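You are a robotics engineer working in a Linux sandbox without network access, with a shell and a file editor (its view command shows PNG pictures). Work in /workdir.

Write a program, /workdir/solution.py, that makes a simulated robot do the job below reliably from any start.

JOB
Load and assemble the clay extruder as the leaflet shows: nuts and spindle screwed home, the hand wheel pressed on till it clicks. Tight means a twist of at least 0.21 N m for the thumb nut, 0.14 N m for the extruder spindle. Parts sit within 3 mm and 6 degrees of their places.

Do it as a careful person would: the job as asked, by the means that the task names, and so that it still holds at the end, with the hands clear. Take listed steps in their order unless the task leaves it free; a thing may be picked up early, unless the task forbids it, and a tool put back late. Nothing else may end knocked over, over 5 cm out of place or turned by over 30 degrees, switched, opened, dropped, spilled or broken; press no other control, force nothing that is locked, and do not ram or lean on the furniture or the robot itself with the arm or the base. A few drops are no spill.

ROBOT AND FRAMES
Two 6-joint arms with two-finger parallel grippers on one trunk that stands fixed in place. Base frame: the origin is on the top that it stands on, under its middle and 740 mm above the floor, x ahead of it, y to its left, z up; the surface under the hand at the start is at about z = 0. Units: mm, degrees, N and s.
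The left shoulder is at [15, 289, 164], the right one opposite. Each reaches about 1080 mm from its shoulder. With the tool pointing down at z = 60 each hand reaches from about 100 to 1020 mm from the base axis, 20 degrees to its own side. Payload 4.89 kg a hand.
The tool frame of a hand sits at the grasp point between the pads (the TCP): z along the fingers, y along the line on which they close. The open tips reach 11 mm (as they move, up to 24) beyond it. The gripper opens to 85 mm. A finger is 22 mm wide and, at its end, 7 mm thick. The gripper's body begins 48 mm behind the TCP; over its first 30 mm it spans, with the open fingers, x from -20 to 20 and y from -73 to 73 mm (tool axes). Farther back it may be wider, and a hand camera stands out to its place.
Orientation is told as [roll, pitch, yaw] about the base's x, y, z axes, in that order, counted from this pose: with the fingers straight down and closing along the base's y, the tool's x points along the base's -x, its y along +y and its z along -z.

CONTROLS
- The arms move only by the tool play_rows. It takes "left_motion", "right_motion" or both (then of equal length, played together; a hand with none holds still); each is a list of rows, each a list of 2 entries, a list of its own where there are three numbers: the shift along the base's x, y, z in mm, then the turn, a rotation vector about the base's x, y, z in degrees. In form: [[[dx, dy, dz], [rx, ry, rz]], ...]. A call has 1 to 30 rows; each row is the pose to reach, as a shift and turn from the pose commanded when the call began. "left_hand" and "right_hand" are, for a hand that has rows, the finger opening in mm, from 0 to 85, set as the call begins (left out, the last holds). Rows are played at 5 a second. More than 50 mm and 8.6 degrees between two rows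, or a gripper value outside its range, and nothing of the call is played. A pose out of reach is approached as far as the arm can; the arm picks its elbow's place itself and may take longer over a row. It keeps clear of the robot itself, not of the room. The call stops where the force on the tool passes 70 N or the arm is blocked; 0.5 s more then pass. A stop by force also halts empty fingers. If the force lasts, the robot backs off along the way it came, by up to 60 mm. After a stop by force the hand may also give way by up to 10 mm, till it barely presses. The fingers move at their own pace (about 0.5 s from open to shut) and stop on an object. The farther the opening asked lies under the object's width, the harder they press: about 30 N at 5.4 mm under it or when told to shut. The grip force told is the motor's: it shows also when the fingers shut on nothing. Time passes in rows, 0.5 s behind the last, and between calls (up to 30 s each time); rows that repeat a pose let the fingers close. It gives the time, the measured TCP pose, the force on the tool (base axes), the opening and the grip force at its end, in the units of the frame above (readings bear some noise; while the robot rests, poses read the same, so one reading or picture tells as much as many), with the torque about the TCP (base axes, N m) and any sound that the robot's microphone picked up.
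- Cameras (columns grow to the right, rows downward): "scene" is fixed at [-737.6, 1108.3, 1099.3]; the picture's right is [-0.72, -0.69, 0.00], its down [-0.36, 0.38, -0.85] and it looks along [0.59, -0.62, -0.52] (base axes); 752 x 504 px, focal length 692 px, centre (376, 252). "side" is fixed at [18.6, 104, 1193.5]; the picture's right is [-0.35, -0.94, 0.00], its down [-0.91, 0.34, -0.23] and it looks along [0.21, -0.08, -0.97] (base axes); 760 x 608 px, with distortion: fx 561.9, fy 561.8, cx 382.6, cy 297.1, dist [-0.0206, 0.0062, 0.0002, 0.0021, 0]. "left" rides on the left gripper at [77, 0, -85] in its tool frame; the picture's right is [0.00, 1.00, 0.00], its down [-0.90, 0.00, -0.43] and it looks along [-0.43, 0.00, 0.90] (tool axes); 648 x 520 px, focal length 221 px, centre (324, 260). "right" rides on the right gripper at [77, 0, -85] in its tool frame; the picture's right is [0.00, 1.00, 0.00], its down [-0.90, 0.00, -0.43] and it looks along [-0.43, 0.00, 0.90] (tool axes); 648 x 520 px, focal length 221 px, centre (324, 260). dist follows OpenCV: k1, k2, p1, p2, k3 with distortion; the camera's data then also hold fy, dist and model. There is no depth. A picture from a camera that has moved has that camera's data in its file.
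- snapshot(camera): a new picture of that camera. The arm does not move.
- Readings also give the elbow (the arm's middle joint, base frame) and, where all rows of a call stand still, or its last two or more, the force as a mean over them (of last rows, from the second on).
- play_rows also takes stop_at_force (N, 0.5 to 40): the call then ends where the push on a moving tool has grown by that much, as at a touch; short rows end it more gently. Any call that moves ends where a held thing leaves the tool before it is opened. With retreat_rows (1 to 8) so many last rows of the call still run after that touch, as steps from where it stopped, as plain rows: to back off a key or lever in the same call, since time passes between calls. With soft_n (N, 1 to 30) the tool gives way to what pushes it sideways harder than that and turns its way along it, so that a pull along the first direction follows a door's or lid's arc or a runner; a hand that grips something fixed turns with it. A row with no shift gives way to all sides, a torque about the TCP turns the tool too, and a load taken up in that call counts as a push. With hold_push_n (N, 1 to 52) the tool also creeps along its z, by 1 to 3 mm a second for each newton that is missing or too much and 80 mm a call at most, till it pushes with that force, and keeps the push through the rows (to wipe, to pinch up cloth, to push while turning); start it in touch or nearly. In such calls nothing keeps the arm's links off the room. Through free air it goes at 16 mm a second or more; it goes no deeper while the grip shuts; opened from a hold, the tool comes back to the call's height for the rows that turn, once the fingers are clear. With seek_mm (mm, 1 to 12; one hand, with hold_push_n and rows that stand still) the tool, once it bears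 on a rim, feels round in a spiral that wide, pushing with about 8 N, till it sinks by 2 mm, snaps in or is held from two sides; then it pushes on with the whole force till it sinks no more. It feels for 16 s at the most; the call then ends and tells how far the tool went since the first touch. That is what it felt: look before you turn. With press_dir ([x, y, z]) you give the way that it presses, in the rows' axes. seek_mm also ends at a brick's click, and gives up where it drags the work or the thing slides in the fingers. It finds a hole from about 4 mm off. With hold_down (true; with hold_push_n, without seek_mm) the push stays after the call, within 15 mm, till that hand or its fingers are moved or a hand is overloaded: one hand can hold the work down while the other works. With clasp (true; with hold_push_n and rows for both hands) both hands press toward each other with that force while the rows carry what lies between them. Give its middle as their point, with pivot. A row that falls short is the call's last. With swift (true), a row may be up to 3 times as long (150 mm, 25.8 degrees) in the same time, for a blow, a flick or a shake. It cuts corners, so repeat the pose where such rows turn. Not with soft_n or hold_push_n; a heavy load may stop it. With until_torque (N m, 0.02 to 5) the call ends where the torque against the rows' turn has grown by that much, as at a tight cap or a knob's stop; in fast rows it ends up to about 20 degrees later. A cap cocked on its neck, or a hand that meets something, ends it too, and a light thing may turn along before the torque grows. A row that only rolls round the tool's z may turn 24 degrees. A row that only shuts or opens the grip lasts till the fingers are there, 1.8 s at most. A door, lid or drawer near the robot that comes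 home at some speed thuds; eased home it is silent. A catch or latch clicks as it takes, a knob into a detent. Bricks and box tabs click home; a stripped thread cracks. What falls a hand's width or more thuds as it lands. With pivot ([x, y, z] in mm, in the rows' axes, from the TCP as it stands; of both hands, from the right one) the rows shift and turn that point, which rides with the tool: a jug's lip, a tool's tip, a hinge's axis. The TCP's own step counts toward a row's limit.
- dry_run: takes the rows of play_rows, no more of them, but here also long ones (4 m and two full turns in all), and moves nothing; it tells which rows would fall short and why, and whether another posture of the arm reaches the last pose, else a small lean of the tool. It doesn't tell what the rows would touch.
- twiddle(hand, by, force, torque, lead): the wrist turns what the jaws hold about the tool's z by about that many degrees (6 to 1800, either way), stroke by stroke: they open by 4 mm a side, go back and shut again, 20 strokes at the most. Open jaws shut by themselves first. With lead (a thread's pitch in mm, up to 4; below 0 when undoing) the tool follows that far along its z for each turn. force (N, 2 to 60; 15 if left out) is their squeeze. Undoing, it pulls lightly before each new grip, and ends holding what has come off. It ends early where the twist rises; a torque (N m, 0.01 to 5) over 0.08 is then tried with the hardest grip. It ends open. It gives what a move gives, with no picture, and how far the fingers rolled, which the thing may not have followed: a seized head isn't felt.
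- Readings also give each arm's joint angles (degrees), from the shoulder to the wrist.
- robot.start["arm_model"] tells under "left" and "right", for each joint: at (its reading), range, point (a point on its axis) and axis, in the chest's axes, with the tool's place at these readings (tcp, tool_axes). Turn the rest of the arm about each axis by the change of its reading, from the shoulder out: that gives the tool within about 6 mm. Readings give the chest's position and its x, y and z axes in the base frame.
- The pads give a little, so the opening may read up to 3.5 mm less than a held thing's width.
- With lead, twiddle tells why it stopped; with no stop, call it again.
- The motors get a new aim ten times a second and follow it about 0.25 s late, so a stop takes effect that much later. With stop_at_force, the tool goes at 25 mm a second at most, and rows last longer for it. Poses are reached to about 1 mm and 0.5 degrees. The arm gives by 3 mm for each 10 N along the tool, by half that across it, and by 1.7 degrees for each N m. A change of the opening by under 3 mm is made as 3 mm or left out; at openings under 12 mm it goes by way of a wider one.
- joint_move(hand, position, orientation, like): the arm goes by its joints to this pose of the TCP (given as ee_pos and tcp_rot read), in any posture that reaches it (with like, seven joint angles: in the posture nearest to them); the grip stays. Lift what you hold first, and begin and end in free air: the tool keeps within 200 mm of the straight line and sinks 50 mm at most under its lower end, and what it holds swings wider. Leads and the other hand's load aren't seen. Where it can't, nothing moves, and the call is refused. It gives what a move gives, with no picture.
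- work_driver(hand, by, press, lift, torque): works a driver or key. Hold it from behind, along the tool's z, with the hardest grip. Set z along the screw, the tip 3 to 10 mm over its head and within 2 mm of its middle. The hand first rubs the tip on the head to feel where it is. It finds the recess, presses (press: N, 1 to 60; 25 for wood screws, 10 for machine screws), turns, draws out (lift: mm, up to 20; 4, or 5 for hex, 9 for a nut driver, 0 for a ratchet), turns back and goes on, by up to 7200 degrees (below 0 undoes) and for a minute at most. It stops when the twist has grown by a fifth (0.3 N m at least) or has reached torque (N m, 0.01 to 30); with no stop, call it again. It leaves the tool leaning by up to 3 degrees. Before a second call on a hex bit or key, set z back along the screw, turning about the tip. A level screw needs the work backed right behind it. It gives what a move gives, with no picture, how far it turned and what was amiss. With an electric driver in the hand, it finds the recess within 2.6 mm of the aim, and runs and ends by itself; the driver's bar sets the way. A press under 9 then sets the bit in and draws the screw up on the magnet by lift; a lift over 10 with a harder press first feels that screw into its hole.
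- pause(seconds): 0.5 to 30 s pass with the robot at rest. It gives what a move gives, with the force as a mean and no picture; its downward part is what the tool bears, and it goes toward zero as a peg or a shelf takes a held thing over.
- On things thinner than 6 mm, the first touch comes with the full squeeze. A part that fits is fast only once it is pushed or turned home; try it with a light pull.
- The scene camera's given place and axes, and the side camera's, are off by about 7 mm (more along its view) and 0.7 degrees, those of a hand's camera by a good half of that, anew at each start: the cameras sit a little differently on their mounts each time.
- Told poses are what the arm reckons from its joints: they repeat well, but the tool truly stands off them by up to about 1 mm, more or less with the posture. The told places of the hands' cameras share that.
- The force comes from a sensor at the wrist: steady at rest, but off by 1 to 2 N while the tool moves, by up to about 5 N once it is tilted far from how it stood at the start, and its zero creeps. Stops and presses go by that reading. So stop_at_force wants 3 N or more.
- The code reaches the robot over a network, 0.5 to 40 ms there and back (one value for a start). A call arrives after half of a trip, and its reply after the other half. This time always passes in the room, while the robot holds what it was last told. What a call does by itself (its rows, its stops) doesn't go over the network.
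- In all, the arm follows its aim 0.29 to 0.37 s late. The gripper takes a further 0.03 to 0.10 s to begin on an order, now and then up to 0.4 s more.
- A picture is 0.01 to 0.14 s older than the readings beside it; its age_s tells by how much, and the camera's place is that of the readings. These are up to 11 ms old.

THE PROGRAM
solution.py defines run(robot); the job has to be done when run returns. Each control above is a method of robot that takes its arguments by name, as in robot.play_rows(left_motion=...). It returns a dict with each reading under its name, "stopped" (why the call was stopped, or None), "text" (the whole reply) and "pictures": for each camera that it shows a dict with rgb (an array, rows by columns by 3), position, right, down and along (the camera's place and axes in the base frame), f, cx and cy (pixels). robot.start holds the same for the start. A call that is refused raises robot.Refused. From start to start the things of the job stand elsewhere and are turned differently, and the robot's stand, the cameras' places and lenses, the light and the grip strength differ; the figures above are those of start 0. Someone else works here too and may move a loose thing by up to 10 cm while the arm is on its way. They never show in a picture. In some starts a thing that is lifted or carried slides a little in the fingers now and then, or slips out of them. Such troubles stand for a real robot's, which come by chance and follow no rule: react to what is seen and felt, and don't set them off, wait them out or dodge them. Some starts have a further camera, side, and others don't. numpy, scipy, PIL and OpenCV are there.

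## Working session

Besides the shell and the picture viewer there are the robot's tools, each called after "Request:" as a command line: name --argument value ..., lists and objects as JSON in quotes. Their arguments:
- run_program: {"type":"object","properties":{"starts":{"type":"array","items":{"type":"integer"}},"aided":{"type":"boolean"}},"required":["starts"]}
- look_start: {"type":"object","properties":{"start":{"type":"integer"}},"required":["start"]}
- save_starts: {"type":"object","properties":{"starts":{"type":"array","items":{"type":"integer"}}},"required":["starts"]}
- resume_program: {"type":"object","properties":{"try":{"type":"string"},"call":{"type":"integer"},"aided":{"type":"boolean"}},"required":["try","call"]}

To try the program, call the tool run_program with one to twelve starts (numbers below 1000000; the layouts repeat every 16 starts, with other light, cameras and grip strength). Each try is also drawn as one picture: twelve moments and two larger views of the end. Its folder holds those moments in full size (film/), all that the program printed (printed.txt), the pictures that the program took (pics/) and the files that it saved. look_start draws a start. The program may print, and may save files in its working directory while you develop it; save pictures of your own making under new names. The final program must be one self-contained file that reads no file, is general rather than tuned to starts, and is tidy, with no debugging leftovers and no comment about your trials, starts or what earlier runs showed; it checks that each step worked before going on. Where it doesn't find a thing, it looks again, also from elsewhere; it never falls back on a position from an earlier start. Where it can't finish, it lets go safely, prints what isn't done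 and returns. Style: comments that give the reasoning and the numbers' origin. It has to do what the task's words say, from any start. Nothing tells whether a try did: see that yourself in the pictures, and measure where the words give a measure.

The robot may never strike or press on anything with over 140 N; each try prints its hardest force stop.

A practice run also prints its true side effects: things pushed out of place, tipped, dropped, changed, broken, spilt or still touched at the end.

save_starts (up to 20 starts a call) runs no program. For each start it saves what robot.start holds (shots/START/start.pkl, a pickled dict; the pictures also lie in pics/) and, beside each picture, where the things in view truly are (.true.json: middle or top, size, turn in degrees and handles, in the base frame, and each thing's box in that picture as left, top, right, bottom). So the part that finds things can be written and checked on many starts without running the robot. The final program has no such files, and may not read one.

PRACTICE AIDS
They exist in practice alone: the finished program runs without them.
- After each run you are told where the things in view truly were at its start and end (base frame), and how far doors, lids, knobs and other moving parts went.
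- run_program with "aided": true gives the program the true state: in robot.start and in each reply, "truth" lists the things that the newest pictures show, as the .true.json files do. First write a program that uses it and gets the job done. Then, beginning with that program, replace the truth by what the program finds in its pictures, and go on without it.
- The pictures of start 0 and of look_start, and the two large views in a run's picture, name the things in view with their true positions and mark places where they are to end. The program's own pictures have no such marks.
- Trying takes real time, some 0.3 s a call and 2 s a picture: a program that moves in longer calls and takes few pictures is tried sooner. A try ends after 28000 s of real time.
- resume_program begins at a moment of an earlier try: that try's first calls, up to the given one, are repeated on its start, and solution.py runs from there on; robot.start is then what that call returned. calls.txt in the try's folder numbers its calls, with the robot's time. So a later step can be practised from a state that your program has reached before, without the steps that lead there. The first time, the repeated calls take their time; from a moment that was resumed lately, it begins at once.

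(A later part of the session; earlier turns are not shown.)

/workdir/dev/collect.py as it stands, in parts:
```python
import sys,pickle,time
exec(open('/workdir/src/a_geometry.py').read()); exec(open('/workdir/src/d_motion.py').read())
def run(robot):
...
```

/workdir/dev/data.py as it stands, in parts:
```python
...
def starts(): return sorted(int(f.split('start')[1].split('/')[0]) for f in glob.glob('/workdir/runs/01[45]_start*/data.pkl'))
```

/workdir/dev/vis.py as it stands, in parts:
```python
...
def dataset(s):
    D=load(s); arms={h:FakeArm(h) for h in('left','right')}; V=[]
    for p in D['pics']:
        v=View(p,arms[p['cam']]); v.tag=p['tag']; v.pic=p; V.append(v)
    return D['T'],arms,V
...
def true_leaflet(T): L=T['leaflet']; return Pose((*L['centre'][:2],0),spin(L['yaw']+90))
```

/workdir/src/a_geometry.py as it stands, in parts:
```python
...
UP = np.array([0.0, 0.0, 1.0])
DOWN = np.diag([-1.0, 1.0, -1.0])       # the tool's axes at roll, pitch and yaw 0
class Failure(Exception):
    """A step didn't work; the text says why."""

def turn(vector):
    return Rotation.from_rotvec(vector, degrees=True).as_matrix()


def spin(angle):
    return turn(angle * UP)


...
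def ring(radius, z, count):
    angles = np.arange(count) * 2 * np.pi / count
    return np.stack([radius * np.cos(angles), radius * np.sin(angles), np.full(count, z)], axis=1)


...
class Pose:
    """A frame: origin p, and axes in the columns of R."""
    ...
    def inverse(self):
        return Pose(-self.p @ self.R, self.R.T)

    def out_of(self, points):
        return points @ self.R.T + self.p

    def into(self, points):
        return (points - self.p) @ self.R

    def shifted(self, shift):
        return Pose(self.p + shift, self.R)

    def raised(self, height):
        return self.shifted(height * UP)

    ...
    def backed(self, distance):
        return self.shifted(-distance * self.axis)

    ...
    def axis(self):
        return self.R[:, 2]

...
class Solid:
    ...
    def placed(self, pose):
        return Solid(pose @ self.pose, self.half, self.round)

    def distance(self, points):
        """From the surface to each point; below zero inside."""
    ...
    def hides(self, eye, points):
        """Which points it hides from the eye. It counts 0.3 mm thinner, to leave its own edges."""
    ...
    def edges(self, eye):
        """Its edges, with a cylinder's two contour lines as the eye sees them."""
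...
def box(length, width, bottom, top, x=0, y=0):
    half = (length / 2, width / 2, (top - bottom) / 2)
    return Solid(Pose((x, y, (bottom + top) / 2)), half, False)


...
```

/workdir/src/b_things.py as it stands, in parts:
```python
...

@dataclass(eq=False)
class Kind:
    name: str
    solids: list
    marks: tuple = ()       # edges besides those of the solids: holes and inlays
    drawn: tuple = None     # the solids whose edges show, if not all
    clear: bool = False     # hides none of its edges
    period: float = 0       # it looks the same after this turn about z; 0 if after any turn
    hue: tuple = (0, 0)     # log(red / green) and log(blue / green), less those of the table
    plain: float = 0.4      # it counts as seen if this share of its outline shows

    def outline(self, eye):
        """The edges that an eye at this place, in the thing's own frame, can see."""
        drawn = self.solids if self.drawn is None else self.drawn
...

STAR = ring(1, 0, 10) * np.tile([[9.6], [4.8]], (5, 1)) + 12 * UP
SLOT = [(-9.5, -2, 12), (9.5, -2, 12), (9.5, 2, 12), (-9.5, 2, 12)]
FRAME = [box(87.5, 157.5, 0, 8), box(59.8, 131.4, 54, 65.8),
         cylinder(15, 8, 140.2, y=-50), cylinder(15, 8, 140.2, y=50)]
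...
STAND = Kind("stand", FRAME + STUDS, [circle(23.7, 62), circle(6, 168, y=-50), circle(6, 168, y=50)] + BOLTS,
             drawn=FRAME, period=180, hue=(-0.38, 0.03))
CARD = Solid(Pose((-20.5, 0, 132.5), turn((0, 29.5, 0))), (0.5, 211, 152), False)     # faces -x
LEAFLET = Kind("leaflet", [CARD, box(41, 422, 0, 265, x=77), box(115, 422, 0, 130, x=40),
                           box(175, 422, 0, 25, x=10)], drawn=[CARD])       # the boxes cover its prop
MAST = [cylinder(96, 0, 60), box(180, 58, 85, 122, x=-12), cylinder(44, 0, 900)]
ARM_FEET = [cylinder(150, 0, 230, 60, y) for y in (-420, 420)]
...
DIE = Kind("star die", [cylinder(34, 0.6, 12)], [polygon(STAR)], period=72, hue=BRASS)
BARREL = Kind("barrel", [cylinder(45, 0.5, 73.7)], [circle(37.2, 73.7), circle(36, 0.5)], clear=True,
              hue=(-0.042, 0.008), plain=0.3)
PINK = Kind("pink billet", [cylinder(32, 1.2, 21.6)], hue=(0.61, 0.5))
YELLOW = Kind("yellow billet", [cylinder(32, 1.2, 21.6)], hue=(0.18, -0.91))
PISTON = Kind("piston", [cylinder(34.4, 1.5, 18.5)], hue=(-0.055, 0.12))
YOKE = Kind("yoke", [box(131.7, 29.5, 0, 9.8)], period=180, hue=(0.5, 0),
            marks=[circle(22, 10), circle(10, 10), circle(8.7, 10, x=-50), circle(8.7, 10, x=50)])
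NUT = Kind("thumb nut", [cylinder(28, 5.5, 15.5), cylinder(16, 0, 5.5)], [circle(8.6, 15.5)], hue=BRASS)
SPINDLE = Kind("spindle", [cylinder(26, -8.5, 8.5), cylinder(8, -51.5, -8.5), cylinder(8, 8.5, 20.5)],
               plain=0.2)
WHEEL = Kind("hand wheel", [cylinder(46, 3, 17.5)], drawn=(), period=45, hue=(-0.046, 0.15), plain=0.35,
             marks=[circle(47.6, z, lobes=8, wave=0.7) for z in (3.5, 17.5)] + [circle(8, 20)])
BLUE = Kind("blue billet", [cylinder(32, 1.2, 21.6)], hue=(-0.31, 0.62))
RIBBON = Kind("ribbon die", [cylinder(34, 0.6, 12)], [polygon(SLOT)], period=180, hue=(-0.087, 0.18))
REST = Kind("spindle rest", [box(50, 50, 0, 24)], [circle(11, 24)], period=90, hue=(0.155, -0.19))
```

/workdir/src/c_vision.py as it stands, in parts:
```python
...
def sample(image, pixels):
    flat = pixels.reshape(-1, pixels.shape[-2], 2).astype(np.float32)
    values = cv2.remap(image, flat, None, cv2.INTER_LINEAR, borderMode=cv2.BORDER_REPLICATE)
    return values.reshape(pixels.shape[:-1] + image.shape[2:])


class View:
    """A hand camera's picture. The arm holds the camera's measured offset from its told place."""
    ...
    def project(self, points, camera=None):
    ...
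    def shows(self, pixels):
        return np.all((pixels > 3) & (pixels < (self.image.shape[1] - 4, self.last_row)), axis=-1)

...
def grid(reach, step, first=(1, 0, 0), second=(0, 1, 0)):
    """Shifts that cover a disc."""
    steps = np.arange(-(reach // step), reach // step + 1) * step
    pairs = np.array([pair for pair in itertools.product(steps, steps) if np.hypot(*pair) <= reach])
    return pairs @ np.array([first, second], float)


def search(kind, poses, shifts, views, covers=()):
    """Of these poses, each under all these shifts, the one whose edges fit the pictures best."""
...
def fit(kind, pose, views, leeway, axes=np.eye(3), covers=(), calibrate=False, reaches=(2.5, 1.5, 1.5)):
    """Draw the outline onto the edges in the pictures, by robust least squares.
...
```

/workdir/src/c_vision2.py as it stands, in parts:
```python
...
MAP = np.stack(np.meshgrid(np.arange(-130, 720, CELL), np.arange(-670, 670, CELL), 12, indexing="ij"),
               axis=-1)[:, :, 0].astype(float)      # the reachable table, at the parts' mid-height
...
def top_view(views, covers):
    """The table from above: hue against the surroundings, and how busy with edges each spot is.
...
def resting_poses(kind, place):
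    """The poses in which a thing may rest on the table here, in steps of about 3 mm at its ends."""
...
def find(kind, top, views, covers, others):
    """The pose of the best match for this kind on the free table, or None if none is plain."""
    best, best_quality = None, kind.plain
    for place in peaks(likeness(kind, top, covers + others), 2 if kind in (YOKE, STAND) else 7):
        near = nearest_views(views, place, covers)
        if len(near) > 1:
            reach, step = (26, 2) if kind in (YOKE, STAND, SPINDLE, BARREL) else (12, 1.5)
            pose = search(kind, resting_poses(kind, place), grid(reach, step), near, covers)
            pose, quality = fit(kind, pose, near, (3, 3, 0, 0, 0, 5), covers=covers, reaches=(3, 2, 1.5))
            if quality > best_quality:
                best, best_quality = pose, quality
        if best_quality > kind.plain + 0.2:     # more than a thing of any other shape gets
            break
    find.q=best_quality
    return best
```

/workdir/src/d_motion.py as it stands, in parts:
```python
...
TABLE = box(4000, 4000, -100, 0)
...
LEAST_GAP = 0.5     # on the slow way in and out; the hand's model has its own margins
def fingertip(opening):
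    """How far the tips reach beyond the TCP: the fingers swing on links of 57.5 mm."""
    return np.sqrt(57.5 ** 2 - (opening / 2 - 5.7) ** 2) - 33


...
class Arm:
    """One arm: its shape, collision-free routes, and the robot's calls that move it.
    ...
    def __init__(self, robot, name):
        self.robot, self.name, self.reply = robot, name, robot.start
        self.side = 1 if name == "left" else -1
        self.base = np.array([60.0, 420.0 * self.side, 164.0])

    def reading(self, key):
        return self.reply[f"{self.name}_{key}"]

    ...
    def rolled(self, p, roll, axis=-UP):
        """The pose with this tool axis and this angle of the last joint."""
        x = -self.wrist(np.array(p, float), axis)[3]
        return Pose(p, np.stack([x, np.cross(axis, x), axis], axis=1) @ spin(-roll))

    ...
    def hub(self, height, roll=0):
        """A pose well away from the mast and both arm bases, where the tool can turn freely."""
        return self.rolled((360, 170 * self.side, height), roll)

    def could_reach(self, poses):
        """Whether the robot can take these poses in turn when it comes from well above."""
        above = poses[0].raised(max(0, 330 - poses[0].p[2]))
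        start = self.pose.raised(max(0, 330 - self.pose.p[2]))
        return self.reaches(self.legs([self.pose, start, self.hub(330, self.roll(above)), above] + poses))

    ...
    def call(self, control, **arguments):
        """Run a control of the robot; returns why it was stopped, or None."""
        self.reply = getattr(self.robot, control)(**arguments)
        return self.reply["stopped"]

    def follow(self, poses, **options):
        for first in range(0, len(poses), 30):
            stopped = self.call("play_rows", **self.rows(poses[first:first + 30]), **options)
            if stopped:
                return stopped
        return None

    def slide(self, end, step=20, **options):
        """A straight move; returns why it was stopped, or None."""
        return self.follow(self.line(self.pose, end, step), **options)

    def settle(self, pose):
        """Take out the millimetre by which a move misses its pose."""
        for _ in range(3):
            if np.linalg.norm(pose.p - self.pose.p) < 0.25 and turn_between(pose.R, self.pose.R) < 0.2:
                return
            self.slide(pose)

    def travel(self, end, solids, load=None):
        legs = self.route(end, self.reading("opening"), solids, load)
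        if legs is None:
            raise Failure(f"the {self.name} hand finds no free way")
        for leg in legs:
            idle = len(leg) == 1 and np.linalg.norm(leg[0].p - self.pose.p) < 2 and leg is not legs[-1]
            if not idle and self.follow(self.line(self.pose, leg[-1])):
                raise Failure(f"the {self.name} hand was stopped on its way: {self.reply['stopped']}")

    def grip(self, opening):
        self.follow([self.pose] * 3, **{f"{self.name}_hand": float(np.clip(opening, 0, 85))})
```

```bash
cd /workdir; ls runs | head -30; grep -h -i -E "twiddle|roll|first touch|snap|slip|twist" runs/00*/printed.txt runs/01[0-3]*/printed.txt | cut -c1-420 | head -50; cat dev/ex.py | head -60
```

```text
002_start0
003_start0
004_start0
005_start0
006_start0
007_start0
008_start0
009_start0
010_start0
011_start0
012_start0
013_start0
014_start16
014_start17
014_start20
014_start27
015_start18
015_start19
015_start21
015_start22
015_start23
015_start24
015_start25
015_start26
015_start28
015_start29
015_start30
015_start31
snap 0 left leaf
snap 1 left leaf
snap 2 left leaf
snap 3 left leaf
snap 4 left leaf
snap 5 left leaf
snap 6 left leaf
snap 7 left leaf
snap 8 right stand
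snap 9 right stand
snap 10 right stand
snap 11 right stand
snap 12 right stand
snap 13 right stand
snap 14 right stand
snap 15 right stand
snap 16 right stand
snap 17 right stand
snap 18 right stand
snap 19 right stand
snap 20 right stand
snap 21 right stand
snap 22 right fingers
snap 23 right fingers
snap 24 right fingers
snap 25 right fingers
snap 26 right fingers
snap 27 right fingers
snap 0 left hand
snap 1 left hand
snap 2 left hand
snap 3 side 
snap 4 left hand
snap 5 left hand
snap 6 right mast
snap 7 right mast
snap 8 right mast
snap 9 right mast
snap 10 right mast
snap 11 scene 
snap 0 right pre
snap 1 right held
snap 2 right lifted
snap 3 right above
snap 4 right released
snap 5 right after
snap 6 right pre
snap 7 right held
snap 8 right lifted
snap 9 right above
"""exploration helpers"""
import numpy as np, cv2, os, sys, pickle, re
from scipy.spatial.transform import Rotation as Rot
R0=np.diag([-1.,1,-1])
def ori(rpy): return Rot.from_euler('xyz',rpy,degrees=True).as_matrix()@R0
def rv(v): return Rot.from_rotvec(v,degrees=True).as_matrix()
class B:
    def __init__(s,robot):
        s.r=robot; s.last=robot.start; s.cmd={h:s.pose(h) for h in('left','right')}; s.pics=[]; s.n=150; s.quiet=False
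    def pose(s,h): return np.array(s.last[h+'_ee_pos'],float), ori(s.last[h+'_tcp_rot'])
    def sync(s,h): s.cmd[h]=s.pose(h)
    def show(s,h,tag=''):
        l=s.last
        if s.quiet: return
        std={'clock','chest position','chest axes','text','pictures','truth','stopped'}
        extra={k:v for k,v in l.items() if k not in std and not k.startswith(('left_','right_')) and 'joints allow' not in k}
        print(tag,h[0],'t',l['clock'],l[h+'_ee_pos'],l[h+'_tcp_rot'],'F',l[h+'_ft_force'],'T',l[h+'_torque'],'op',l[h+'_opening'],l[h+'_finger_force'],(l['stopped'] or '')[:s.n],str(extra)[:s.n*3] if extra and not l['stopped'] else '')
    def call(s,h,name,sync=True,**kw):
        s.last=getattr(s.r,name)(**kw); s.show(h,name+str({k:v for k,v in kw.items() if 'motion' not in k}))
        if sync: s.sync(h)
        return s.last
    def go(s,h,p=None,rpy=None,grip=None,step=40,turn=8,hold=0,**kw):
        p0,Ra=s.cmd[h]
        R=Ra if rpy is None else (ori(rpy) if np.shape(rpy)==(3,) else rpy)
        p=p0 if p is None else np.array(p,float)
        d=p-p0; v=Rot.from_matrix(R@Ra.T).as_rotvec(degrees=True)
        n=int(max(1,np.ceil(np.linalg.norm(d)/step),np.ceil(np.linalg.norm(v)/turn)))
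        n=min(n,30-hold)
        rows=[[list(d*i/n),list(v*i/n)] for i in range(1,n+1)]; rows+=[rows[-1]]*hold
        a={h+'_motion':rows}
        if grip is not None: a[h+'_hand']=grip
        s.last=s.r.play_rows(**a,**kw)
        s.cmd[h]=(p,R)
        if s.last['stopped'] or 'hold_push_n' in kw or 'soft_n' in kw: s.sync(h)
        s.show(h,'go '+str(np.round(p,1).tolist())+(str(kw) if kw else ''))
        return s.last
    def rel(s,h,d,**kw): return s.go(h,s.cmd[h][0]+np.array(d,float),**kw)
    def yaw(s,h,a):
        cur=s.last[h+'_tcp_rot'][2]
    def snap(s,c,tag=''):
        r=s.r.snapshot(camera=c); p=dict(r['pictures'][c]); p['tag']=tag; p['cam']=c; p['truth']=r.get('truth')
        p['state']={k:v for k,v in s.last.items() if k not in('pictures','truth')}
        s.pics.append(p); return p
    def truth(s,name):
        for src in [p['truth'] for p in s.pics[::-1]]+[s.r.start.get('truth')]:
            t=[t for t in src or [] if name in t['name']]
            if t: return t
    def save(s): pickle.dump(s.pics,open('pics.pkl','wb'))
def tip(w): return np.sqrt(57.5**2-(w/2-5.7)**2)-33
def azim(b,h): 
    q=b.last[h+'_joint angles']; return q[0] if h=='right' else -q[0]
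def curyaw(b,h):
    q=b.last[h+'_joint angles']; return q[0]-q[6] if h=='right' else q[6]-q[0]
def fly(b,h,p,yaw,grip=None,hold=1):
    y0=curyaw(b,h); p0=b.cmd[h][0]; n=int(np.ceil(abs(yaw-y0)/150+1e-3))
    for i in range(1,n+1):
        b.go(h,p0+(np.array(p)-p0)*i/n,[0,0,y0+(yaw-y0)*i/n],grip=grip,hold=hold)
def pick(b,h,xy,yaw,w,tipz,zf=260,squeeze=6):
    z=tipz+tip(w)
    b.go(h,[*b.cmd[h][0][:2],max(zf,b.cmd[h][0][2])])
```

```bash
cd /workdir; grep -h -E "^twiddle|first touch|heard|seek" runs/00*/printed.txt runs/01[0-3]*/printed.txt | cut -c1-620 | awk '!s[substr($0,1,60)]++' | head -24
```

```text
twiddle{'hand': 'right', 'by': 360, 'force': 15, 'torque': 0.3, 'lead': 1.5} r t 161.5 [315.2, -135.2, 188.0] [-0.2, 0.3, -89.9] F [0.0, 0.6, 0.0] T [-0.09, 0.01, -0.01] op 41.4 0.1  {'fingers rolled': 360.0, 'strokes': 3}
twiddle{'hand': 'right', 'by': 720, 'force': 15, 'torque': 0.3, 'lead': 2} r t 209.7 [315.0, -135.0, 185.0] [-0.1, 0.2, -90.2] F [0.0, -0.1, -0.2] T [0.02, 0.02, -0.01] op 41.4 0.0  {'fingers rolled': 720.0, 'strokes': 5}
twiddle{'hand': 'right', 'by': 1800, 'force': 15, 'torque': 0.3, 'lead': 1.3} r t 411.6 [314.7, -35.2, 186.7] [-0.2, 0.8, -110.1] F [0.0, 0.2, -0.3] T [-0.03, 0.02, 0.0] op 41.4 0.0  {'fingers rolled': 920.0, 'strokes': 6}
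go [295.9, -85.7, 218.1]{'hold_push_n': 10, 'seek_mm': 5, 'press_dir': [0, 0, -1]} r t 562.9 [292.0, -86.2, 214.0] [1.2, -42.5, 1.9] F [7.7, 16.0, 6.3] T [0.0, -0.01, 0.29] op 25.5 28.7  {'the right tool went since the first touch': [-3.6, -0.3, -3.9], 'hardest press of base, trunk or arm so far': '72 N', 'stops so far': 1}
the right tool went since the first touch: [-3.6, -0.3, -3.9]
go [315.6, -84.8, 216.1] r t 700.1 [315.4, -84.7, 223.7] [0.3, -0.3, 6.2] F [-1.6, 0.4, 18.3] T [-0.05, 0.05, 0.08] op 49.6 28.1  {'heard': 'snap', 'hardest press of base, trunk or arm so far': '72 N', 'stops so far': 1}
twiddle{'hand': 'right', 'by': 200, 'force': 15, 'torque': 0.3, 'lead': 1.3} r t 534.8 [314.9, -34.6, 183.1] [-0.3, 0.9, 54.6] F [0.5, 0.0, -0.9] T [-0.01, 0.1, -0.01] op 41.4 0.0 the twist at the wrist rose to the torque asked for 
twiddle{'hand': 'right', 'by': 200, 'force': 15, 'torque': 1.0, 'lead': 1.3} r t 632.8 [315.1, -34.6, 181.2] [0.1, 0.9, 51.0] F [-0.2, -0.2, -0.3] T [0.02, -0.01, -0.01] op 41.4 0.0 it turns too hard, or the strokes slip, at about 0.40 N m 
```

```bash
cd /workdir; grep -h -A14 -m2 -i "rolled" runs/00*/printed.txt runs/01[0-3]*/printed.txt | cut -c1-500 | head -40; tail -12 runs/013_start0/printed.txt | cut -c1-400
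```

```text
twiddle{'hand': 'right', 'by': 360, 'force': 15, 'torque': 0.3, 'lead': 1.5} r t 161.5 [315.2, -135.2, 188.0] [-0.2, 0.3, -89.9] F [0.0, 0.6, 0.0] T [-0.09, 0.01, -0.01] op 41.4 0.1  {'fingers rolled': 360.0, 'strokes': 3}
[('thumb nut', [315.0, -135.0, 164.0], -171.0, 0)] []
clock: 161.5
left_ee_pos: [330.3, 299.7, 299.8]
left_tcp_rot: [0.1, -0.2, -90.0]
left_ft_force: [-0.6, -0.3, -0.4]
left_mean force: [-0.53, -0.24, -0.52]
left_torque: [0.02, -0.08, -0.02]
left_opening: 41.4
left_finger_force: 0.1
left_joint angles: [-3.1, -32.5, 0.0, 119.7, 87.3, 89.8, -93.1]
left_elbow: [-168.0, 401.1, 521.9]
right_ee_pos: [315.2, -135.2, 188.0]
right_tcp_rot: [-0.2, 0.3, -89.9]
right_ft_force: [0.0, 0.6, 0.0]
--
fingers rolled: 360.0
strokes: 3
twiddle{'hand': 'right', 'by': 720, 'force': 15, 'torque': 0.3, 'lead': 2} r t 209.7 [315.0, -135.0, 185.0] [-0.1, 0.2, -90.2] F [0.0, -0.1, -0.2] T [0.02, 0.02, -0.01] op 41.4 0.0  {'fingers rolled': 720.0, 'strokes': 5}
[('thumb nut', [315.0, -135.0, 162.0], -169.0, 0)] []
twiddle{'hand': 'right', 'by': 720, 'force': 15, 'torque': 0.3, 'lead': 2} r t 258.8 [315.0, -134.8, 183.3] [0.2, 0.7, -90.4] F [-0.2, 0.1, -0.8] T [-0.03, 0.0, 0.0] op 41.4 0.0  {'fingers rolled': 720.0, 'strokes': 5}
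[('thumb nut', [315.0, -135.0, 159.0], -169.0, 0)] []
twiddle{'hand': 'right', 'by': 720, 'force': 15, 'torque': 0.3, 'lead': 2} r t 294.8 [314.7, -134.9, 182.6] [0.5, 0.8, -70.4] F [-0.5, -0.1, 0.0] T [0.01, -0.05, 0.0] op 41.4 0.1 the twist at the wrist rose to the torque asked for 
[('thumb nut', [315.0, -135.0, 158.0], 170.0, 0)] []
clock: 294.8
left_ee_pos: [330.3, 299.7, 299.8]
left_tcp_rot: [0.1, -0.2, -90.0]
left_ft_force: [-0.6, 0.0, -0.5]
left_mean force: [-0.56, -0.15, -0.55]
left_torque: [-0.02, -0.1, -0.03]
left_opening: 41.4
--
twiddle{'hand': 'right', 'by': 1800, 'force': 15, 'torque': 0.3, 'lead': 1.3} r t 411.6 [314.7, -35.2, 186.7] [-0.2, 0.8, -110.1] F [0.0, 0.2, -0.3] T [-0.03, 0.02, 0.0] op 41.4 0.0  {'fingers rolled': 920.0, 'strokes': 6}
[('thumb nut', [315.0, -135.0, 158.0], 169.0, 0), ('thumb nut', [315.0, -35.0, 162.0], 146.0, 0)]
twiddle{'hand': 'right', 'by': 1800, 'force': 15, 'torque': 0.3, 'lead': 1.3} r t 471.8 [314.4, -35.7, 183.5] [0.4, 0.8, -110.3] F [0.5, 0.7, -0.8] T [-0.11, 0.1, 0.0] op 41.4 0.1  {'fingers rolled': 900.0, 'strokes': 6}
[('thumb nut', [315.0, -135.0, 158.0], 169.0, 0), ('thumb nut', [315.0, -35.0, 159.0], -33.0, 0)]
twiddle{'hand': 'right', 'by': 1800, 'force': 15, 'torque': 0.3, 'lead': 1.3} r t 524.4 [315.0, -35.2, 182.7] [0.6, -0.9, 27.4] F [0.1, 0.3, -0.5] T [-0.05, 0.03, -0.02] op 41.4 0.0 the twist at the wrist rose to the torque asked for 
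[('thumb nut', [315.0, -135.0, 158.0], 169.0, 0), ('thumb nut', [315.0, -35.0, 158.0], -48.0, 0)]
go [315.4, -35.3, 260.0] r t 525.4 [314.5, -35.1, 259.8] [0.2, 0.0, 27.4] F [0.2, 0.1, -1.1] T [-0.03, 0.05, -0.01] op 41.4 0.1  
--
[([315.0, -35.0, 158.0], -89.0)]
twiddle{'hand': 'right', 'by': 200, 'force': 15, 'torque': 0.3, 'lead': 1.3} r t 534.8 [314.9, -34.6, 183.1] [-0.3, 0.9, 54.6] F [0.5, 0.0, -0.9] T [-0.01, 0.1, -0.01] op 41.4 0.0 the twist at the wrist rose to the torque asked for 
[([315.0, -35.0, 158.0], -91.0)]
twiddle{'hand': 'right', 'by': 200, 'force': 15, 'torque': 0.4, 'lead': 1.3} r t 554.5 [314.7, -34.7, 182.6] [-0.8, 0.7, 35.2] F [0.3, 0.1, -0.1] T [-0.01, 0.07, -0.01] op 41.4 0.1  {'fingers rolled': 200.0, 'strokes': 3}
[([315.0, -35.0, 158.0], -92.0)]
twiddle{'hand': 'right', 'by': 200, 'force': 15, 'torque': 0.5, 'lead': 1.3} r t 580.7 [314.6, -34.6, 182.5] [-0.9, 0.5, 16.1] F [-0.1, 0.5, -0.3] T [-0.07, 0.01, 0.01] op 41.4 0.0  {'fingers rolled': 200.0, 'strokes': 4}
[([315.0, -35.0, 158.0], -93.0)]
twiddle{'hand': 'right', 'by': 200, 'force': 15, 'torque': 0.7, 'lead': 1.3} r t 607.9 [315.4, -34.6, 182.3] [-0.6, 0.6, -4.2] F [-0.2, 0.1, -1.2] T [-0.03, 0.0, -0.01] op 42.2 0.1  {'fingers rolled': 200.0, 'strokes': 4}
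[([315.0, -35.0, 158.0], -94.0)]
twiddle{'hand': 'right', 'by': 200, 'force': 15, 'torque': 1.0, 'lead': 1.3} r t 632.8 [315.1, -34.6, 181.2] [0.1, 0.9, 51.0] F [-0.2, -0.2, -0.3] T [0.02, -0.01, -0.01] op 41.4 0.0 it turns too hard, or the strokes slip, at about 0.40 N m 
[([315.0, -35.0, 158.0], -95.0)]
```

```bash
cd /workdir; python - <<'E'
s=open('src/b_things.py').read()
s=s.replace("drawn=FRAME, period=180, hue=(-0.38, 0.03))","drawn=FRAME, period=180, hue=(-0.38, 0.03), plain=0.2)")
s=s.replace('''

STAR = ring''','''

@dataclass(eq=False)
class Thing:
    kind: Kind
    pose: Pose


def solids_of(things):
    return [solid.placed(thing.pose) for thing in things for solid in thing.kind.solids]


STAR = ring''')
s+='''
# The most distinct things are sought first, so that they can't be taken for the fainter ones.
LOOSE = [PINK, BLUE, YOKE, REST, RIBBON, DIE, YELLOW, NUT, NUT, WHEEL, PISTON, BARREL, SPINDLE]
'''
open('src/b_things.py','w').write(s)

s=open('src/c_vision2.py').read()
s=s.replace("    find.q=best_quality\n","")
s+='''

def find_leaflet(views):
    """The leaflet's pose, or None. Its card lies where every view shows print, and faces the robot."""
    face = CARD.pose.out_of(grid(195, 30, (0, 1, 0), (0, 0, 0.65)))
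    places = MAP[150::5, 70:-70:5].reshape(-1, 1, 3) * (1, 1, 0)    # beyond the stand
    angles = range(-40, 41, 8)
    points = np.concatenate([places + face[::2] @ spin(angle).T for angle in angles])
    least = np.full(points.shape[:2], np.inf)
    for view in views:
        printed = cv2.blur(np.float32(np.hypot(*view.slopes)[..., 0] > 0.02), (25, 25))
        pixels = view.project(points)
        least = np.fmin(least, np.where(view.shows(pixels), np.minimum(sample(printed, pixels), 0.2), np.inf))
    row, column = divmod(np.argmax(np.nan_to_num(least, posinf=0.08).sum(axis=1)), len(places))
    poses = [Pose(places[column, 0], spin(angles[row] + change)) for change in range(-8, 9)]
    pose = search(LEAFLET, poses, grid(40, 2.5), views)
    pose, quality = fit(LEAFLET, pose, views, (5, 5, 0, 0, 0, 1), reaches=(4, 2.5, 1.5))
    return pose if quality > LEAFLET.plain else None
'''
open('src/c_vision2.py','w').write(s)

s=open('src/d_motion.py').read()
s=s.replace('''        self.base = np.array([60.0, 420.0 * self.side, 164.0])
''','''        self.base = np.array([60.0, 420.0 * self.side, 164.0])
        self.mount = Pose()     # the camera's true place, seen from its told one
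        self.stand = None       # the stand's pose as this arm reckons it
''')
s+='''
    def look(self, between_fingers=False):
        picture = self.robot.snapshot(camera=self.name)["pictures"][self.name]
        return View(picture, self, between_fingers)

    def holds(self, width):
        """The fingers press at this width; on nothing they reach the opening asked."""
        return abs(self.reading("opening") - width) < 3 and self.reading("finger_force") > 8

    def feel(self, end, force=5):
        """Move at 10 mm a second, and tell whether something was touched on the way."""
        return self.slide(end, step=2, stop_at_force=force) is not None

    def push(self, force, **options):
        """Press straight down for a second, or for as long as a seek takes."""
        self.follow([self.pose] * 5, hold_push_n=force, press_dir=[0, 0, -1], **options)
'''
open('src/d_motion.py','w').write(s)
E
cat > src/e_job.py <<'E'


# ---------------------------------------------------------------------------------------------
# The job
# ---------------------------------------------------------------------------------------------

@dataclass
class Step:
    """How one part is held and where it goes. Heights are those of its origin, over the table."""
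    kind: Kind
    width: float        # the opening that the fingers read on it
    grip: float         # the middle of the pads' contact, over its origin
    depth: float        # how far the tips reach beyond that
    rim: float          # here it would meet the rim, if it were off its place
    release: float      # here it is let go
    home: float         # here it ends
    y: float = 0        # its place along the stand
    spin: float = 0
    pitch: float = 0    # of its thread
    torque: float = 0   # a third more than the task's least, for the sensor's noise


# The fingers don't fit into the barrel: billets and piston are let go 9 mm inside its mouth.
STEPS = [
    Step(DIE, 34.8, 8.5, 4, 66, 63, 63),
    Step(BARREL, 44.8, 60, 12, 75, 66, 66),
    Step(PINK, 33.3, 16, 5, 140, 131, 75),
    Step(YELLOW, 33.3, 16, 5, 140, 131, 97),
    Step(PISTON, 34.8, 15, 4.5, 140, 132, 119.5),
    Step(YOKE, 30, 6, 3.5, 168.5, 140, 140, spin=90),
    Step(NUT, 27.8, 11, 5.5, 168.5, 158.5, 150, y=-50, pitch=1.3, torque=0.28),
    Step(NUT, 27.8, 11, 5.5, 168.5, 158.5, 150, y=50, pitch=1.3, torque=0.28),
    Step(SPINDLE, 25.5, 0, 8, 201.5, 200.5, 190.5, pitch=2.5, torque=0.2),
    Step(WHEEL, 49.6, 11, 7, 211, 200, 199),
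]

SQUEEZE = 6     # under the part's width, the fingers press with their full 30 N
HOVER = 60      # back from a grasp, the camera sees the whole part above the fingers
UNKNOWN = box(4000, 4000, -100, 270)    # until the table is surveyed: nothing on it is taller
# Places (x, y, yaw) of the left hand, mirrored for the right, from which the cameras cover the table.
OUTLOOKS = [(440, 150, 0), (260, 120, 0), (340, 330, 0), (280, 130, -90), (280, 280, 90), (300, 270, 140)]


def heading(vector):
    return np.degrees(np.arctan2(vector[1], vector[0]))


def grasps(step, pose, leans):
    """Tool poses that close level across the part, leaning about the line on which they close."""
    if pose.tilt > 45:
        yaws = heading(pose.axis) + np.array([0, 180])
    elif step.kind is YOKE:
        yaws = heading(pose.R[:, 0]) + np.array([0, 180])
    else:
        yaws = range(0, 360, 15)
    middle = pose.out_of(step.grip * UP)
    for yaw, lean in itertools.product(yaws, leans):
        # A leaning pad takes the part 6 mm from its lower corner, which stays 2.5 mm off the table.
        R = spin(yaw) @ turn((0, lean, 0)) @ DOWN
        depth = min(step.depth, (middle[2] - 2.5 - 6 * abs(R[2, 0])) / -R[2, 2])
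        yield Pose(middle + R @ (5 * np.sign(lean), 0, depth - fingertip(step.width)), R)


def load_balls(kind, held):
    points = np.concatenate([solid.edges(UP)[::4, 0] for solid in kind.solids])
    return np.column_stack([held.out_of(points), np.full(len(points), 2)])


class Job:
    def __init__(self, robot):
        self.arms = [Arm(robot, "left"), Arm(robot, "right")]
        self.arm = self.arms[1]     # the arm at work; the other is parked
        self.fixtures = []          # stand and leaflet
        self.loose = []             # as last seen
        self.fitted = []
        self.surveys = 0

    # ----- Getting about

    def covers(self):
        return MAST + ARM_FEET + solids_of(self.fixtures + self.fitted)

    def obstacles(self, but=None):
        if len(self.fixtures) < 2:
            return [UNKNOWN]
        return [TABLE] + self.covers() + solids_of(thing for thing in self.loose if thing is not but)

    def park(self):
        self.arm.travel(self.arm.rolled((400, 430 * self.arm.side, 330), 0), self.obstacles())

    def use(self, arm):
        if arm is not self.arm:
            self.park()
            self.arm = arm

    def views_from(self, poses):
        """Pictures from those of the poses that the arm can get to."""
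        views = []
        for pose in poses:
            try:
                self.arm.travel(pose, self.obstacles())
            except NoWay:
                continue
            views.append(self.arm.look())
        return views

    # ----- Looking

    def survey(self):
        """Pictures of the whole table, each time from other places."""
        shift = ((0, 0, 0), (45, 40, 25), (-30, -45, -25))[self.surveys % 3]
        self.surveys += 1
        views = []
        for arm in sorted(self.arms, key=lambda arm: arm is not self.arm):
            self.use(arm)
            views += self.views_from(Pose((x, y * arm.side, 320), spin(yaw * arm.side) @ DOWN)
                                     for x, y, yaw in np.add(OUTLOOKS, shift))
        return views

    def calibrate(self, stand, views):
        """Fit the camera's mount and the stand's pose together, to views from all round."""
        arm = self.arm
        poses = [arm.rolled(stand.p + height * UP, roll)
                 for roll, height in zip((0, -75, -150, 150, 75, 20), (215, 265) * 3)]
        close = self.views_from(pose.shifted(-35 * pose.R[:, 0]) for pose in poses)
        own = close + [view for view in views if view.arm is arm]
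        arm.stand, quality = fit(STAND, stand, own, (10, 10, 0, 0, 0, 5), calibrate=True,
                                 reaches=(8, 6, 4, 3, 2, 1.5, 1.5, 1.5))
        if quality < 0.45:
            raise Failure(f"the {arm.name} camera can't be calibrated on the stand")
        return close

    def take_stock(self, views):
        """Find everything that isn't fitted yet."""
        covers, self.loose = self.covers(), []
        top = top_view(views, covers)
        wanted = list(LOOSE)
        for thing in self.fitted:
            wanted.remove(thing.kind)
        for kind in wanted:
            pose = find(kind, top, views, covers, solids_of(self.loose))
            if pose:
                self.loose.append(Thing(kind, pose))
        return len(self.loose) == len(wanted)

    def get_bearings(self):
        self.use(self.arms[0])
        views, covers = [], self.covers()
        for _ in range(3):
            views += self.survey()
            stand, leaflet = find(STAND, top_view(views, covers), views, covers, []), find_leaflet(views)
            if stand and leaflet:
                break
        else:
            raise Failure("the stand or the leaflet is not to be seen")
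        stand = Pose(stand.p, spin((heading(stand.R[:, 0]) + 90) % 180 - 90))      # x away from the robot
        self.fixtures = [Thing(STAND, stand), Thing(LEAFLET, leaflet)]
        for arm in sorted(self.arms, key=lambda arm: arm is not self.arm):
            self.use(arm)
            views += self.calibrate(stand, views)
        self.fixtures[0].pose = self.arm.stand
        if not self.take_stock(views):
            self.take_stock(views + self.survey())

    def locate(self, thing):
        """Measure a thing from the hover over it."""
        kind, views, covers = thing.kind, [self.arm.look()], self.covers()
        turns = range(-6, 7, 3) if kind.period or thing.pose.tilt > 45 else [0]
        poses = [Pose(thing.pose.p, spin(angle) @ thing.pose.R) for angle in turns]
        pose = search(kind, poses, grid(9, 1), views, covers)
        pose, quality = fit(kind, pose, views, (3, 3, 0, 0, 0, 4 * (len(turns) > 1)), covers=covers)
        if quality < 0.8 * kind.plain:
            raise Failure(f"the {kind.name} isn't where it was seen")
        thing.pose = pose

    def seat(self, step, height, angle=0):
        return self.arm.stand @ Pose((0, step.y, height), spin(step.spin + angle))

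    def inspect(self, step):
        """The pose of the part on or near its seat, from two opposite sides; None if it isn't there."""
        arm, kind, home = self.arm, step.kind, self.seat(step, step.home)
        above = np.array([*home.p[:2], max(215, step.release + 90)])
        rolls = sorted((-60, 120) if arm.roll(arm.pose) > 0 else (60, -120),
                       key=lambda roll: abs(roll - arm.roll(arm.pose)))
        views = self.views_from(arm.rolled(above, roll) for roll in rolls)
        if not views:
            raise Failure("the stand can't be looked at")
        covers = solids_of(thing for thing in self.fixtures + self.fitted if not thing.kind.clear)
        heights = np.arange(-1, step.rim - step.home + 3, 1.5)
        shifts = np.concatenate([grid(5, 1) + height * UP for height in heights])
        poses = [self.seat(step, step.home, angle) for angle in np.arange(0, kind.period % 180 or 1, 6)]
        pose = search(kind, poses, shifts, views, covers)
        pose, quality = fit(kind, pose, views, (2, 2, 2, 2, 2, 4 * bool(kind.period)), covers=covers)
        return pose if quality > 0.8 * kind.plain else None

    # ----- Planning

    def ranked(self, tools, opening, solids, approach):
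        """The tool poses whose approach is free; first those that are upright and have room."""
        rated = []
        for tool in tools:
            gaps = self.arm.gaps(approach(tool), opening, solids)
            if gaps.min() > LEAST_GAP:
                crowding = np.sum(np.maximum(0, 15 - gaps[1:]) ** 2)        # the table comes first
                rated.append((crowding + 5 * tool.tilt + abs(self.arm.roll(tool)) / 20, tool))
        return [tool for _, tool in sorted(rated, key=lambda pair: pair[0])]

    def picks(self, thing, step, pose, leans, opening):
        def approach(tool):
            return [tool, tool.backed(HOVER / 2), tool.backed(HOVER)]

        def in_sight(tool):
            eye = tool.backed(HOVER).out_of(np.array([77, 0, -85]))     # the camera, as the task gives it
            return not any(solid.hides(eye, pose.p + ring(15, 5, 6)).any() for solid in MAST)

        tools = filter(in_sight, grasps(step, pose, leans))
        return self.ranked(tools, opening, self.obstacles(but=thing), approach)

    def drops(self, thing, step, held, goals):
        """The goals that the arm can bring the held part to, best first."""
        def approach(tool):
            return [tool.raised(height) for height in (0, 20, 50, 100)]

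        tools = [tool for tool in (goal @ held.inverse() for goal in goals) if tool.axis[2] < -0.64]
        for tool in self.ranked(tools, step.width + 10, self.obstacles(but=thing), approach)[:5]:
            if self.arm.could_reach([tool.raised(HOVER), tool]):
                yield tool @ held

    def seats(self, thing, step):
        return [self.seat(step, step.release, angle) for angle in np.arange(0, 360, step.kind.period or 15)]

    def spare_places(self, thing, step):
        """Poses on the open table from which the part can be taken straight to its seat."""
        spots = np.array(list(itertools.product(range(220, 481, 20), range(-360, 361, 20), [12])), float)
        room = np.min([solid.distance(spots) for solid in self.obstacles(but=thing)[1:]], axis=0)
        score = np.minimum(room, 110) - 0.1 * np.linalg.norm(spots - self.arm.hub(0).p, axis=1)
        poses = resting_poses(step.kind, spots[np.argmax(score)])
        poses = [pose for pose in poses[:1] for angle in range(0, 360, 20)
                 for pose in [Pose(pose.p, spin(angle) @ pose.R)]]
        if step.kind in (YOKE, SPINDLE):
            return [pose for pose in poses
                    if self.picks(thing, step, pose, self.direct_leans(thing), step.width + 18)]
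        return poses

    @staticmethod
    def direct_leans(thing):
        """The spindle lies down: the hand leans half of the way to take it, and the rest to set it."""
        return (40, 34, 46) if thing.kind is SPINDLE else (0,)

    def plan(self, thing, step):
        """Choose arm, grasp and goal: the seat if a direct grasp is free, else a spare place."""
        bias = 60 * self.arm.side       # both arms reach the middle; don't change for little
        arms = self.arms[::1 if thing.pose.p[1] + bias > 0 else -1]
        ways = [(self.seats, self.direct_leans(thing)), (self.spare_places, (0, 20, -20, 35, -35, 45))]
        if thing.kind is not SPINDLE and thing.pose.tilt > 45:
            ways = ways[1:]
        for (goals_for, leans), arm, margin in itertools.product(ways, arms, (18, 9)):
            if thing.pose.p[1] * arm.side < -220:
                continue
            self.use(arm)
            goals = goals_for(thing, step)
            for grasp in self.picks(thing, step, thing.pose, leans, step.width + margin):
                held = grasp.inverse() @ thing.pose
                if arm.could_reach([grasp.backed(HOVER), grasp]):
                    for goal in self.drops(thing, step, held, goals):
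                        return held, step.width + margin, goal, goals_for == self.seats
        raise Failure(f"no hand can take the {thing.kind.name} where it is")

    # ----- Handling

    def take(self, thing, step):
        """Pick the part up; returns its pose in the tool frame, its goal, and whether that is the seat."""
        for _ in range(3):
            held, opening, goal, direct = self.plan(thing, step)
            arm, planned = self.arm, thing.pose
            arm.grip(opening)
            arm.travel((planned @ held.inverse()).backed(HOVER), self.obstacles())
            self.locate(thing)
            if np.linalg.norm(thing.pose.p - planned.p) < 5:
                break
        grasp = thing.pose @ held.inverse()
        if (arm.slide(grasp.backed(30), stop_at_force=6) or arm.slide(grasp, step=4, stop_at_force=6)):
            raise Failure(f"the fingers met something on their way to the {thing.kind.name}")
        arm.settle(grasp)
        arm.grip(step.width - SQUEEZE)
        if not arm.holds(step.width):
            raise Failure(f"the fingers didn't get the {thing.kind.name}")
        held = arm.pose.inverse() @ thing.pose
        self.note("grasped", thing, held)
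        arm.slide(arm.pose.raised(5).backed(HOVER - 5), step=10)
        self.note("lifted", thing, held)
        return held, goal, direct

    def note(self, *arguments):
        pass

    def measure_in_hand(self, thing, step, held):
        """The part may have slid or swung between the pads, but not across them."""
        arm = self.arm
        if not arm.holds(step.width):
            raise Failure(f"the {thing.kind.name} slipped out of the fingers")
        self.note("carried", thing, held)
        return held

    def carry(self, thing, step, held, goal, height):
        """Bring the part this high over its goal; returns the tool's pose at the goal."""
        arm = self.arm
        arm.travel((goal @ held.inverse()).raised(height + 15), self.obstacles(but=thing),
                   load_balls(thing.kind, held))
        held = self.measure_in_hand(thing, step, held)
        tool = goal @ held.inverse()
        arm.slide(tool.raised(height), step=5)
        arm.settle(tool.raised(height))
        return tool

    def let_go(self, step):
        arm = self.arm
        arm.grip(step.width + 10)
        arm.slide(arm.pose.backed(HOVER), step=10)

    def set_down(self, thing, step, held, goal):
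        tool = self.carry(thing, step, held, goal, 15)
        self.arm.feel(tool.raised(-2), force=4)
        self.let_go(step)
        thing.pose = goal

    def insert(self, thing, step, held, goal):
        """Lower the part by feel; where it meets the rim, feel round for the way in."""
        arm = self.arm
        tool = self.carry(thing, step, held, goal, step.rim - step.release + 10)
        touched = arm.feel(tool.raised(-1.5))
        self.note("felt", thing, tool, touched)
        if step.kind is SPINDLE or arm.pose.p[2] - tool.p[2] > 1.5:
            arm.push(10, seek_mm=5)
            self.note("sought", thing, tool, arm.reply["text"].split("\n")[-4:])
        self.let_go(step)
        thing.pose = goal

    def bring(self, thing, step):
        for _ in range(4):
            held, goal, direct = self.take(thing, step)
            if direct:
                return self.insert(thing, step, held, goal)
            self.set_down(thing, step, held, goal)
        raise Failure(f"the {thing.kind.name} can't be taken the right way")

    def come_over(self, thing, tool, opening):
        self.arm.grip(opening)
        self.arm.travel(tool.raised(30), self.obstacles())

    def screw(self, thing, step):
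        """Turn the part till the wrist feels the torque; it has to be down at its seat by then."""
        arm = self.arm
        height = thing.pose.p[2] + step.grip - step.depth + 1 + fingertip(step.width)
        tool = arm.rolled((*self.seat(step, 0).p[:2], height), 0)
        self.come_over(thing, tool, step.width + 14)
        if arm.slide(tool, step=4, stop_at_force=6):
            raise Failure(f"the fingers can't get round the {thing.kind.name}")
        arm.settle(tool)
        for _ in range(6):      # a call makes 2.5 turns, and the nuts need 7
            stopped = arm.call("twiddle", hand=arm.name, by=1800, force=15, torque=step.torque,
                               lead=step.pitch)
            self.note("twiddled", thing, tool, stopped)
            if stopped:
                break
        arm.slide(arm.pose.raised(HOVER), step=10)
        return "torque asked for" in (stopped or "")

    def press(self, thing, step):
        """Press on the part's middle with shut fingertips; returns whether it clicked."""
        arm = self.arm
        top = max(solid.pose.p[2] + solid.half[2] for solid in step.kind.solids)
        tool = arm.rolled((*self.seat(step, 0).p[:2], thing.pose.p[2] + top + fingertip(0)), 0)
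        self.come_over(thing, tool, 0)
        arm.slide(tool.raised(8), step=5)
        arm.feel(tool.raised(-3), force=4)
        arm.push(35 if step.kind is WHEEL else 6)
        clicked = "heard" in arm.reply
        self.note("pressed", thing, tool, arm.reply.get("heard"))
        arm.slide(arm.pose.raised(HOVER), step=10)
        return clicked

    # ----- The steps

    def nearest(self, step):
        """The loose part of this kind that lies nearest to its seat, looked for anew if need be."""
        for _ in range(3):
            things = [thing for thing in self.loose if thing.kind is step.kind]
            if things:
                return min(things, key=lambda thing: np.linalg.norm(thing.pose.p - self.seat(step, 0).p))
            self.take_stock(self.survey())
        raise Lost(f"the {step.kind.name} is not to be seen")

    def assemble(self, step):
        thing, fast = None, not (step.torque or step.kind is WHEEL)
        engaged = False
        for _ in range(8):
            try:
                if not engaged:
                    thing = self.nearest(step)
                    self.bring(thing, step)
                elif step.torque:
                    fast = self.screw(thing, step)
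                else:
                    fast = self.press(thing, step) or fast
            except Lost:
                raise
            except Failure as trouble:
                print(f"Trying again: {trouble}.")
                self.note("trouble", thing)
                self.let_go(step)
            pose = self.inspect(step)
            self.note("inspected", thing, pose and self.seat(step, step.home).inverse() @ pose)
            if pose is None:
                self.loose = [other for other in self.loose if other.kind is not step.kind]
                engaged = False
                continue
            thing.pose = pose
            x, y, z = self.seat(step, step.home).into(pose.p)
            engaged = np.hypot(x, y) < 2.5 and pose.tilt < 6
            if engaged and fast and z < 2:
                self.loose.remove(thing)
                self.fitted.append(thing)
                return
        raise Failure(f"the {step.kind.name} doesn't go home")


def run(robot):
    job = Job(robot)
    try:
        job.get_bearings()
        for step in STEPS:
            job.assemble(step)
        print("The extruder is loaded and assembled.")
    except (Failure, robot.Refused) as trouble:
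        left = ", ".join(step.kind.name for step in STEPS[len(job.fitted):])
        print(f"Stopped: {trouble}. Not done: {left}.")
    job.park()
E
python - <<'E'
s=open('/workdir/src/a_geometry.py').read()
s=s.replace('''

def turn(vector):''','''

class NoWay(Failure):
    """The arm found no way to a pose, and didn't move."""


class Lost(Failure):
    """A part wasn't found, however often it was looked for."""


def turn(vector):''')
open('/workdir/src/a_geometry.py','w').write(s)
s=open('/workdir/src/d_motion.py').read()
s=s.replace('raise Failure(f"the {self.name} hand finds no free way")','raise NoWay(f"the {self.name} hand finds no free way")')
open('/workdir/src/d_motion.py','w').write(s)
E
cat > dev/hook.py <<'E'


# ===== development hook (not part of the final program) =====
import pickle, time, traceback
np.set_printoptions(precision=1, suppress=True, linewidth=200)
_LOG = []
_NAMES = {DIE:'star die',BARREL:'extruder barrel',PINK:'pink clay billet',YELLOW:'yellow clay billet',PISTON:'extruder piston',YOKE:'extruder yoke',NUT:'thumb nut',SPINDLE:'extruder spindle',WHEEL:'hand wheel'}
class _Robot:
    def __init__(s, r): s.r = r; s.start = r.start; s.Refused = r.Refused; s.n = 0; s.tag = ''; s.job = None; s.truth = None; s.heard=[]
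    def __getattr__(s, name):
        def f(**k):
            out = getattr(s.r, name)(**k)
            if name != 'dry_run': s.n += 1
            if name == 'snapshot':
                a = [a for a in s.job.arms if a.name == k['camera']][0]; p = dict(out['pictures'][a.name]); s.truth = out.get('truth')
                import sys
                fr = [sys._getframe(i).f_code.co_name for i in (2, 3)]
                p['rgb'] = cv2.imencode('.png', p['rgb'])[1]
                p.update(tag=s.tag or fr[fr[0] == 'views_from'], cam=a.name, truth=s.truth, tool=(a.pose.p, a.pose.R), opening=a.reading('opening'), mount=(a.mount.p, a.mount.R), stand=a.stand and (a.stand.p, a.stand.R), step=len(s.job.fitted), n=s.n, extra=s.__dict__.get('extra'))
                _LOG.append(p)
            elif name != 'dry_run':
                if out.get('heard'): print('   heard', out['heard'], 'call', s.n)
                if out['stopped'] and name != 'twiddle' and not ('stop_at_force' in k and 'touch' in out['stopped']): print('   stop', s.n, out['stopped'][:110])
            return out
        return f
def _v6(p): return np.r_[p.p, Rotation.from_matrix(p.R).as_rotvec(degrees=True)]
def _truth(r, thing, near):
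    ts = [t for t in r.truth or [] if t['name'] == _NAMES.get(thing.kind)]
    return min(ts, key=lambda t: np.linalg.norm(np.array(t['centre']) - near)) if ts else None
def _note(job, what, thing, *a):
    arm = job.arm; r = arm.robot; head = f"{r.n:4} {arm.name[0]} {thing.kind.name[:6] if thing else '':6} {what}"
    if what in ('grasped', 'lifted', 'carried'):
        r.tag = what; r.extra = (a[0].p, a[0].R); arm.look(); r.tag = ''; r.extra = None
        pose = arm.pose @ a[0]; mid = {DIE:6,BARREL:37,PINK:11,YELLOW:11,PISTON:9.5,YOKE:5,NUT:8,SPINDLE:-15.5,WHEEL:10}[thing.kind]
        c = pose.out_of(mid * UP); t = _truth(r, thing, c)
        print(head, arm.pose.p if what == 'grasped' else '', 'lean %.0f' % arm.pose.tilt, 'op', arm.reading('opening'), arm.reading('finger_force'), t and ('err', (t['centre'] - c) @ arm.pose.R, 'tilt', t['tilt'], round(pose.tilt)))
    elif what in ('felt', 'sought', 'twiddled', 'pressed'):
        print(head, arm.pose.p - a[0].p, 'F', arm.reading('ft_force'), str(a[1])[:200])
    elif what == 'inspected':
        t = _truth(r, thing, job.arm.stand.p + 130 * UP) if thing else None
        print(head, a[0] and _v6(a[0]), t and (np.array(t['centre']) - arm.stand.p, t['tilt']))
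    else: print(head, *a)
Job.note = _note
_init = Job.__init__
def _init2(s, robot): _init(s, robot); robot.job = s
Job.__init__ = _init2
_run = run
def run(robot):
    t0 = time.time()
    try: _run(_Robot(robot))
    except Exception: traceback.print_exc(file=__import__('sys').stdout)
    finally: pickle.dump(_LOG, open('log.pkl', 'wb')); print('real', round(time.time() - t0))
E
cat > build.sh <<'E'
#!/bin/bash
cd /workdir; cat src/a_geometry.py src/b_things.py src/c_vision.py src/c_vision2.py src/d_motion.py src/e_job.py > solution.py
[ "$1" = dev ] && cat dev/hook.py >> solution.py
python -c "import ast;ast.parse(open('/workdir/solution.py').read())" && wc -l solution.py
E
chmod +x build.sh; ./build.sh dev; python -m pyflakes solution.py 2>/dev/null | head
cat > dev/t_leaf2.py <<'E'
exec(open('/workdir/dev/vis.py').read())
for s in starts():
    T,arms,V=dataset(s); V=[v for v in V if v.tag=='survey']
    p=find_leaflet(V); t=true_leaflet(T); c=MAST+ARM_FEET
    st=find(STAND,top_view(V,c),V,c,[])
    print(s,p and (t.into(p.p),round(yaw(p)-yaw(t),1)), st and (st.p-np.array(T['blue clay billet']['centre'])+(20,325,11),round(yaw(st),1)))
E
python dev/t_leaf2.py
```

```text
1212 solution.py
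16 None (array([-0.5 ,  2.71,  0.  ]), np.float64(0.6))
17 None (array([-6.39, -2.58,  0.  ]), np.float64(0.4))
18 (array([-2.72,  0.3 ,  0.  ]), np.float64(-2.1)) (array([1.21, 1.2 , 0.  ]), np.float64(-0.3))
19 None (array([-5.22,  1.99,  0.  ]), np.float64(0.2))
20 (array([-1.37,  0.67,  0.  ]), np.float64(-0.4)) (array([-0.55,  2.33,  0.  ]), np.float64(0.1))
21 None (array([-3.78, -0.56,  0.  ]), np.float64(0.4))
22 (array([ 0.25, -1.29,  0.  ]), np.float64(0.4)) (array([0.33, 0.8 , 0.  ]), np.float64(0.5))
23 None (array([ 0.33, -1.87,  0.  ]), np.float64(-0.1))
24 None (array([2.36, 2.69, 0.  ]), np.float64(-0.0))
25 None (array([-6.  ,  4.88,  0.  ]), np.float64(0.3))
26 (array([ 8.42, -7.32,  0.  ]), np.float64(-0.4)) (array([5.79, 2.13, 0.  ]), np.float64(-0.0))
27 None (array([-1.29, -2.34,  0.  ]), np.float64(-0.4))
28 (array([-4.26,  5.03,  0.  ]), np.float64(-0.3)) (array([-5.41,  3.46,  0.  ]), np.float64(0.1))
29 (array([-1.61,  0.25,  0.  ]), np.float64(-0.1)) (array([ 1.73, -0.92,  0.  ]), np.float64(-0.2))
30 None (array([0.79, 4.57, 0.  ]), np.float64(-0.1))
31 None (array([1.92, 0.07, 0.  ]), np.float64(-0.5))
```

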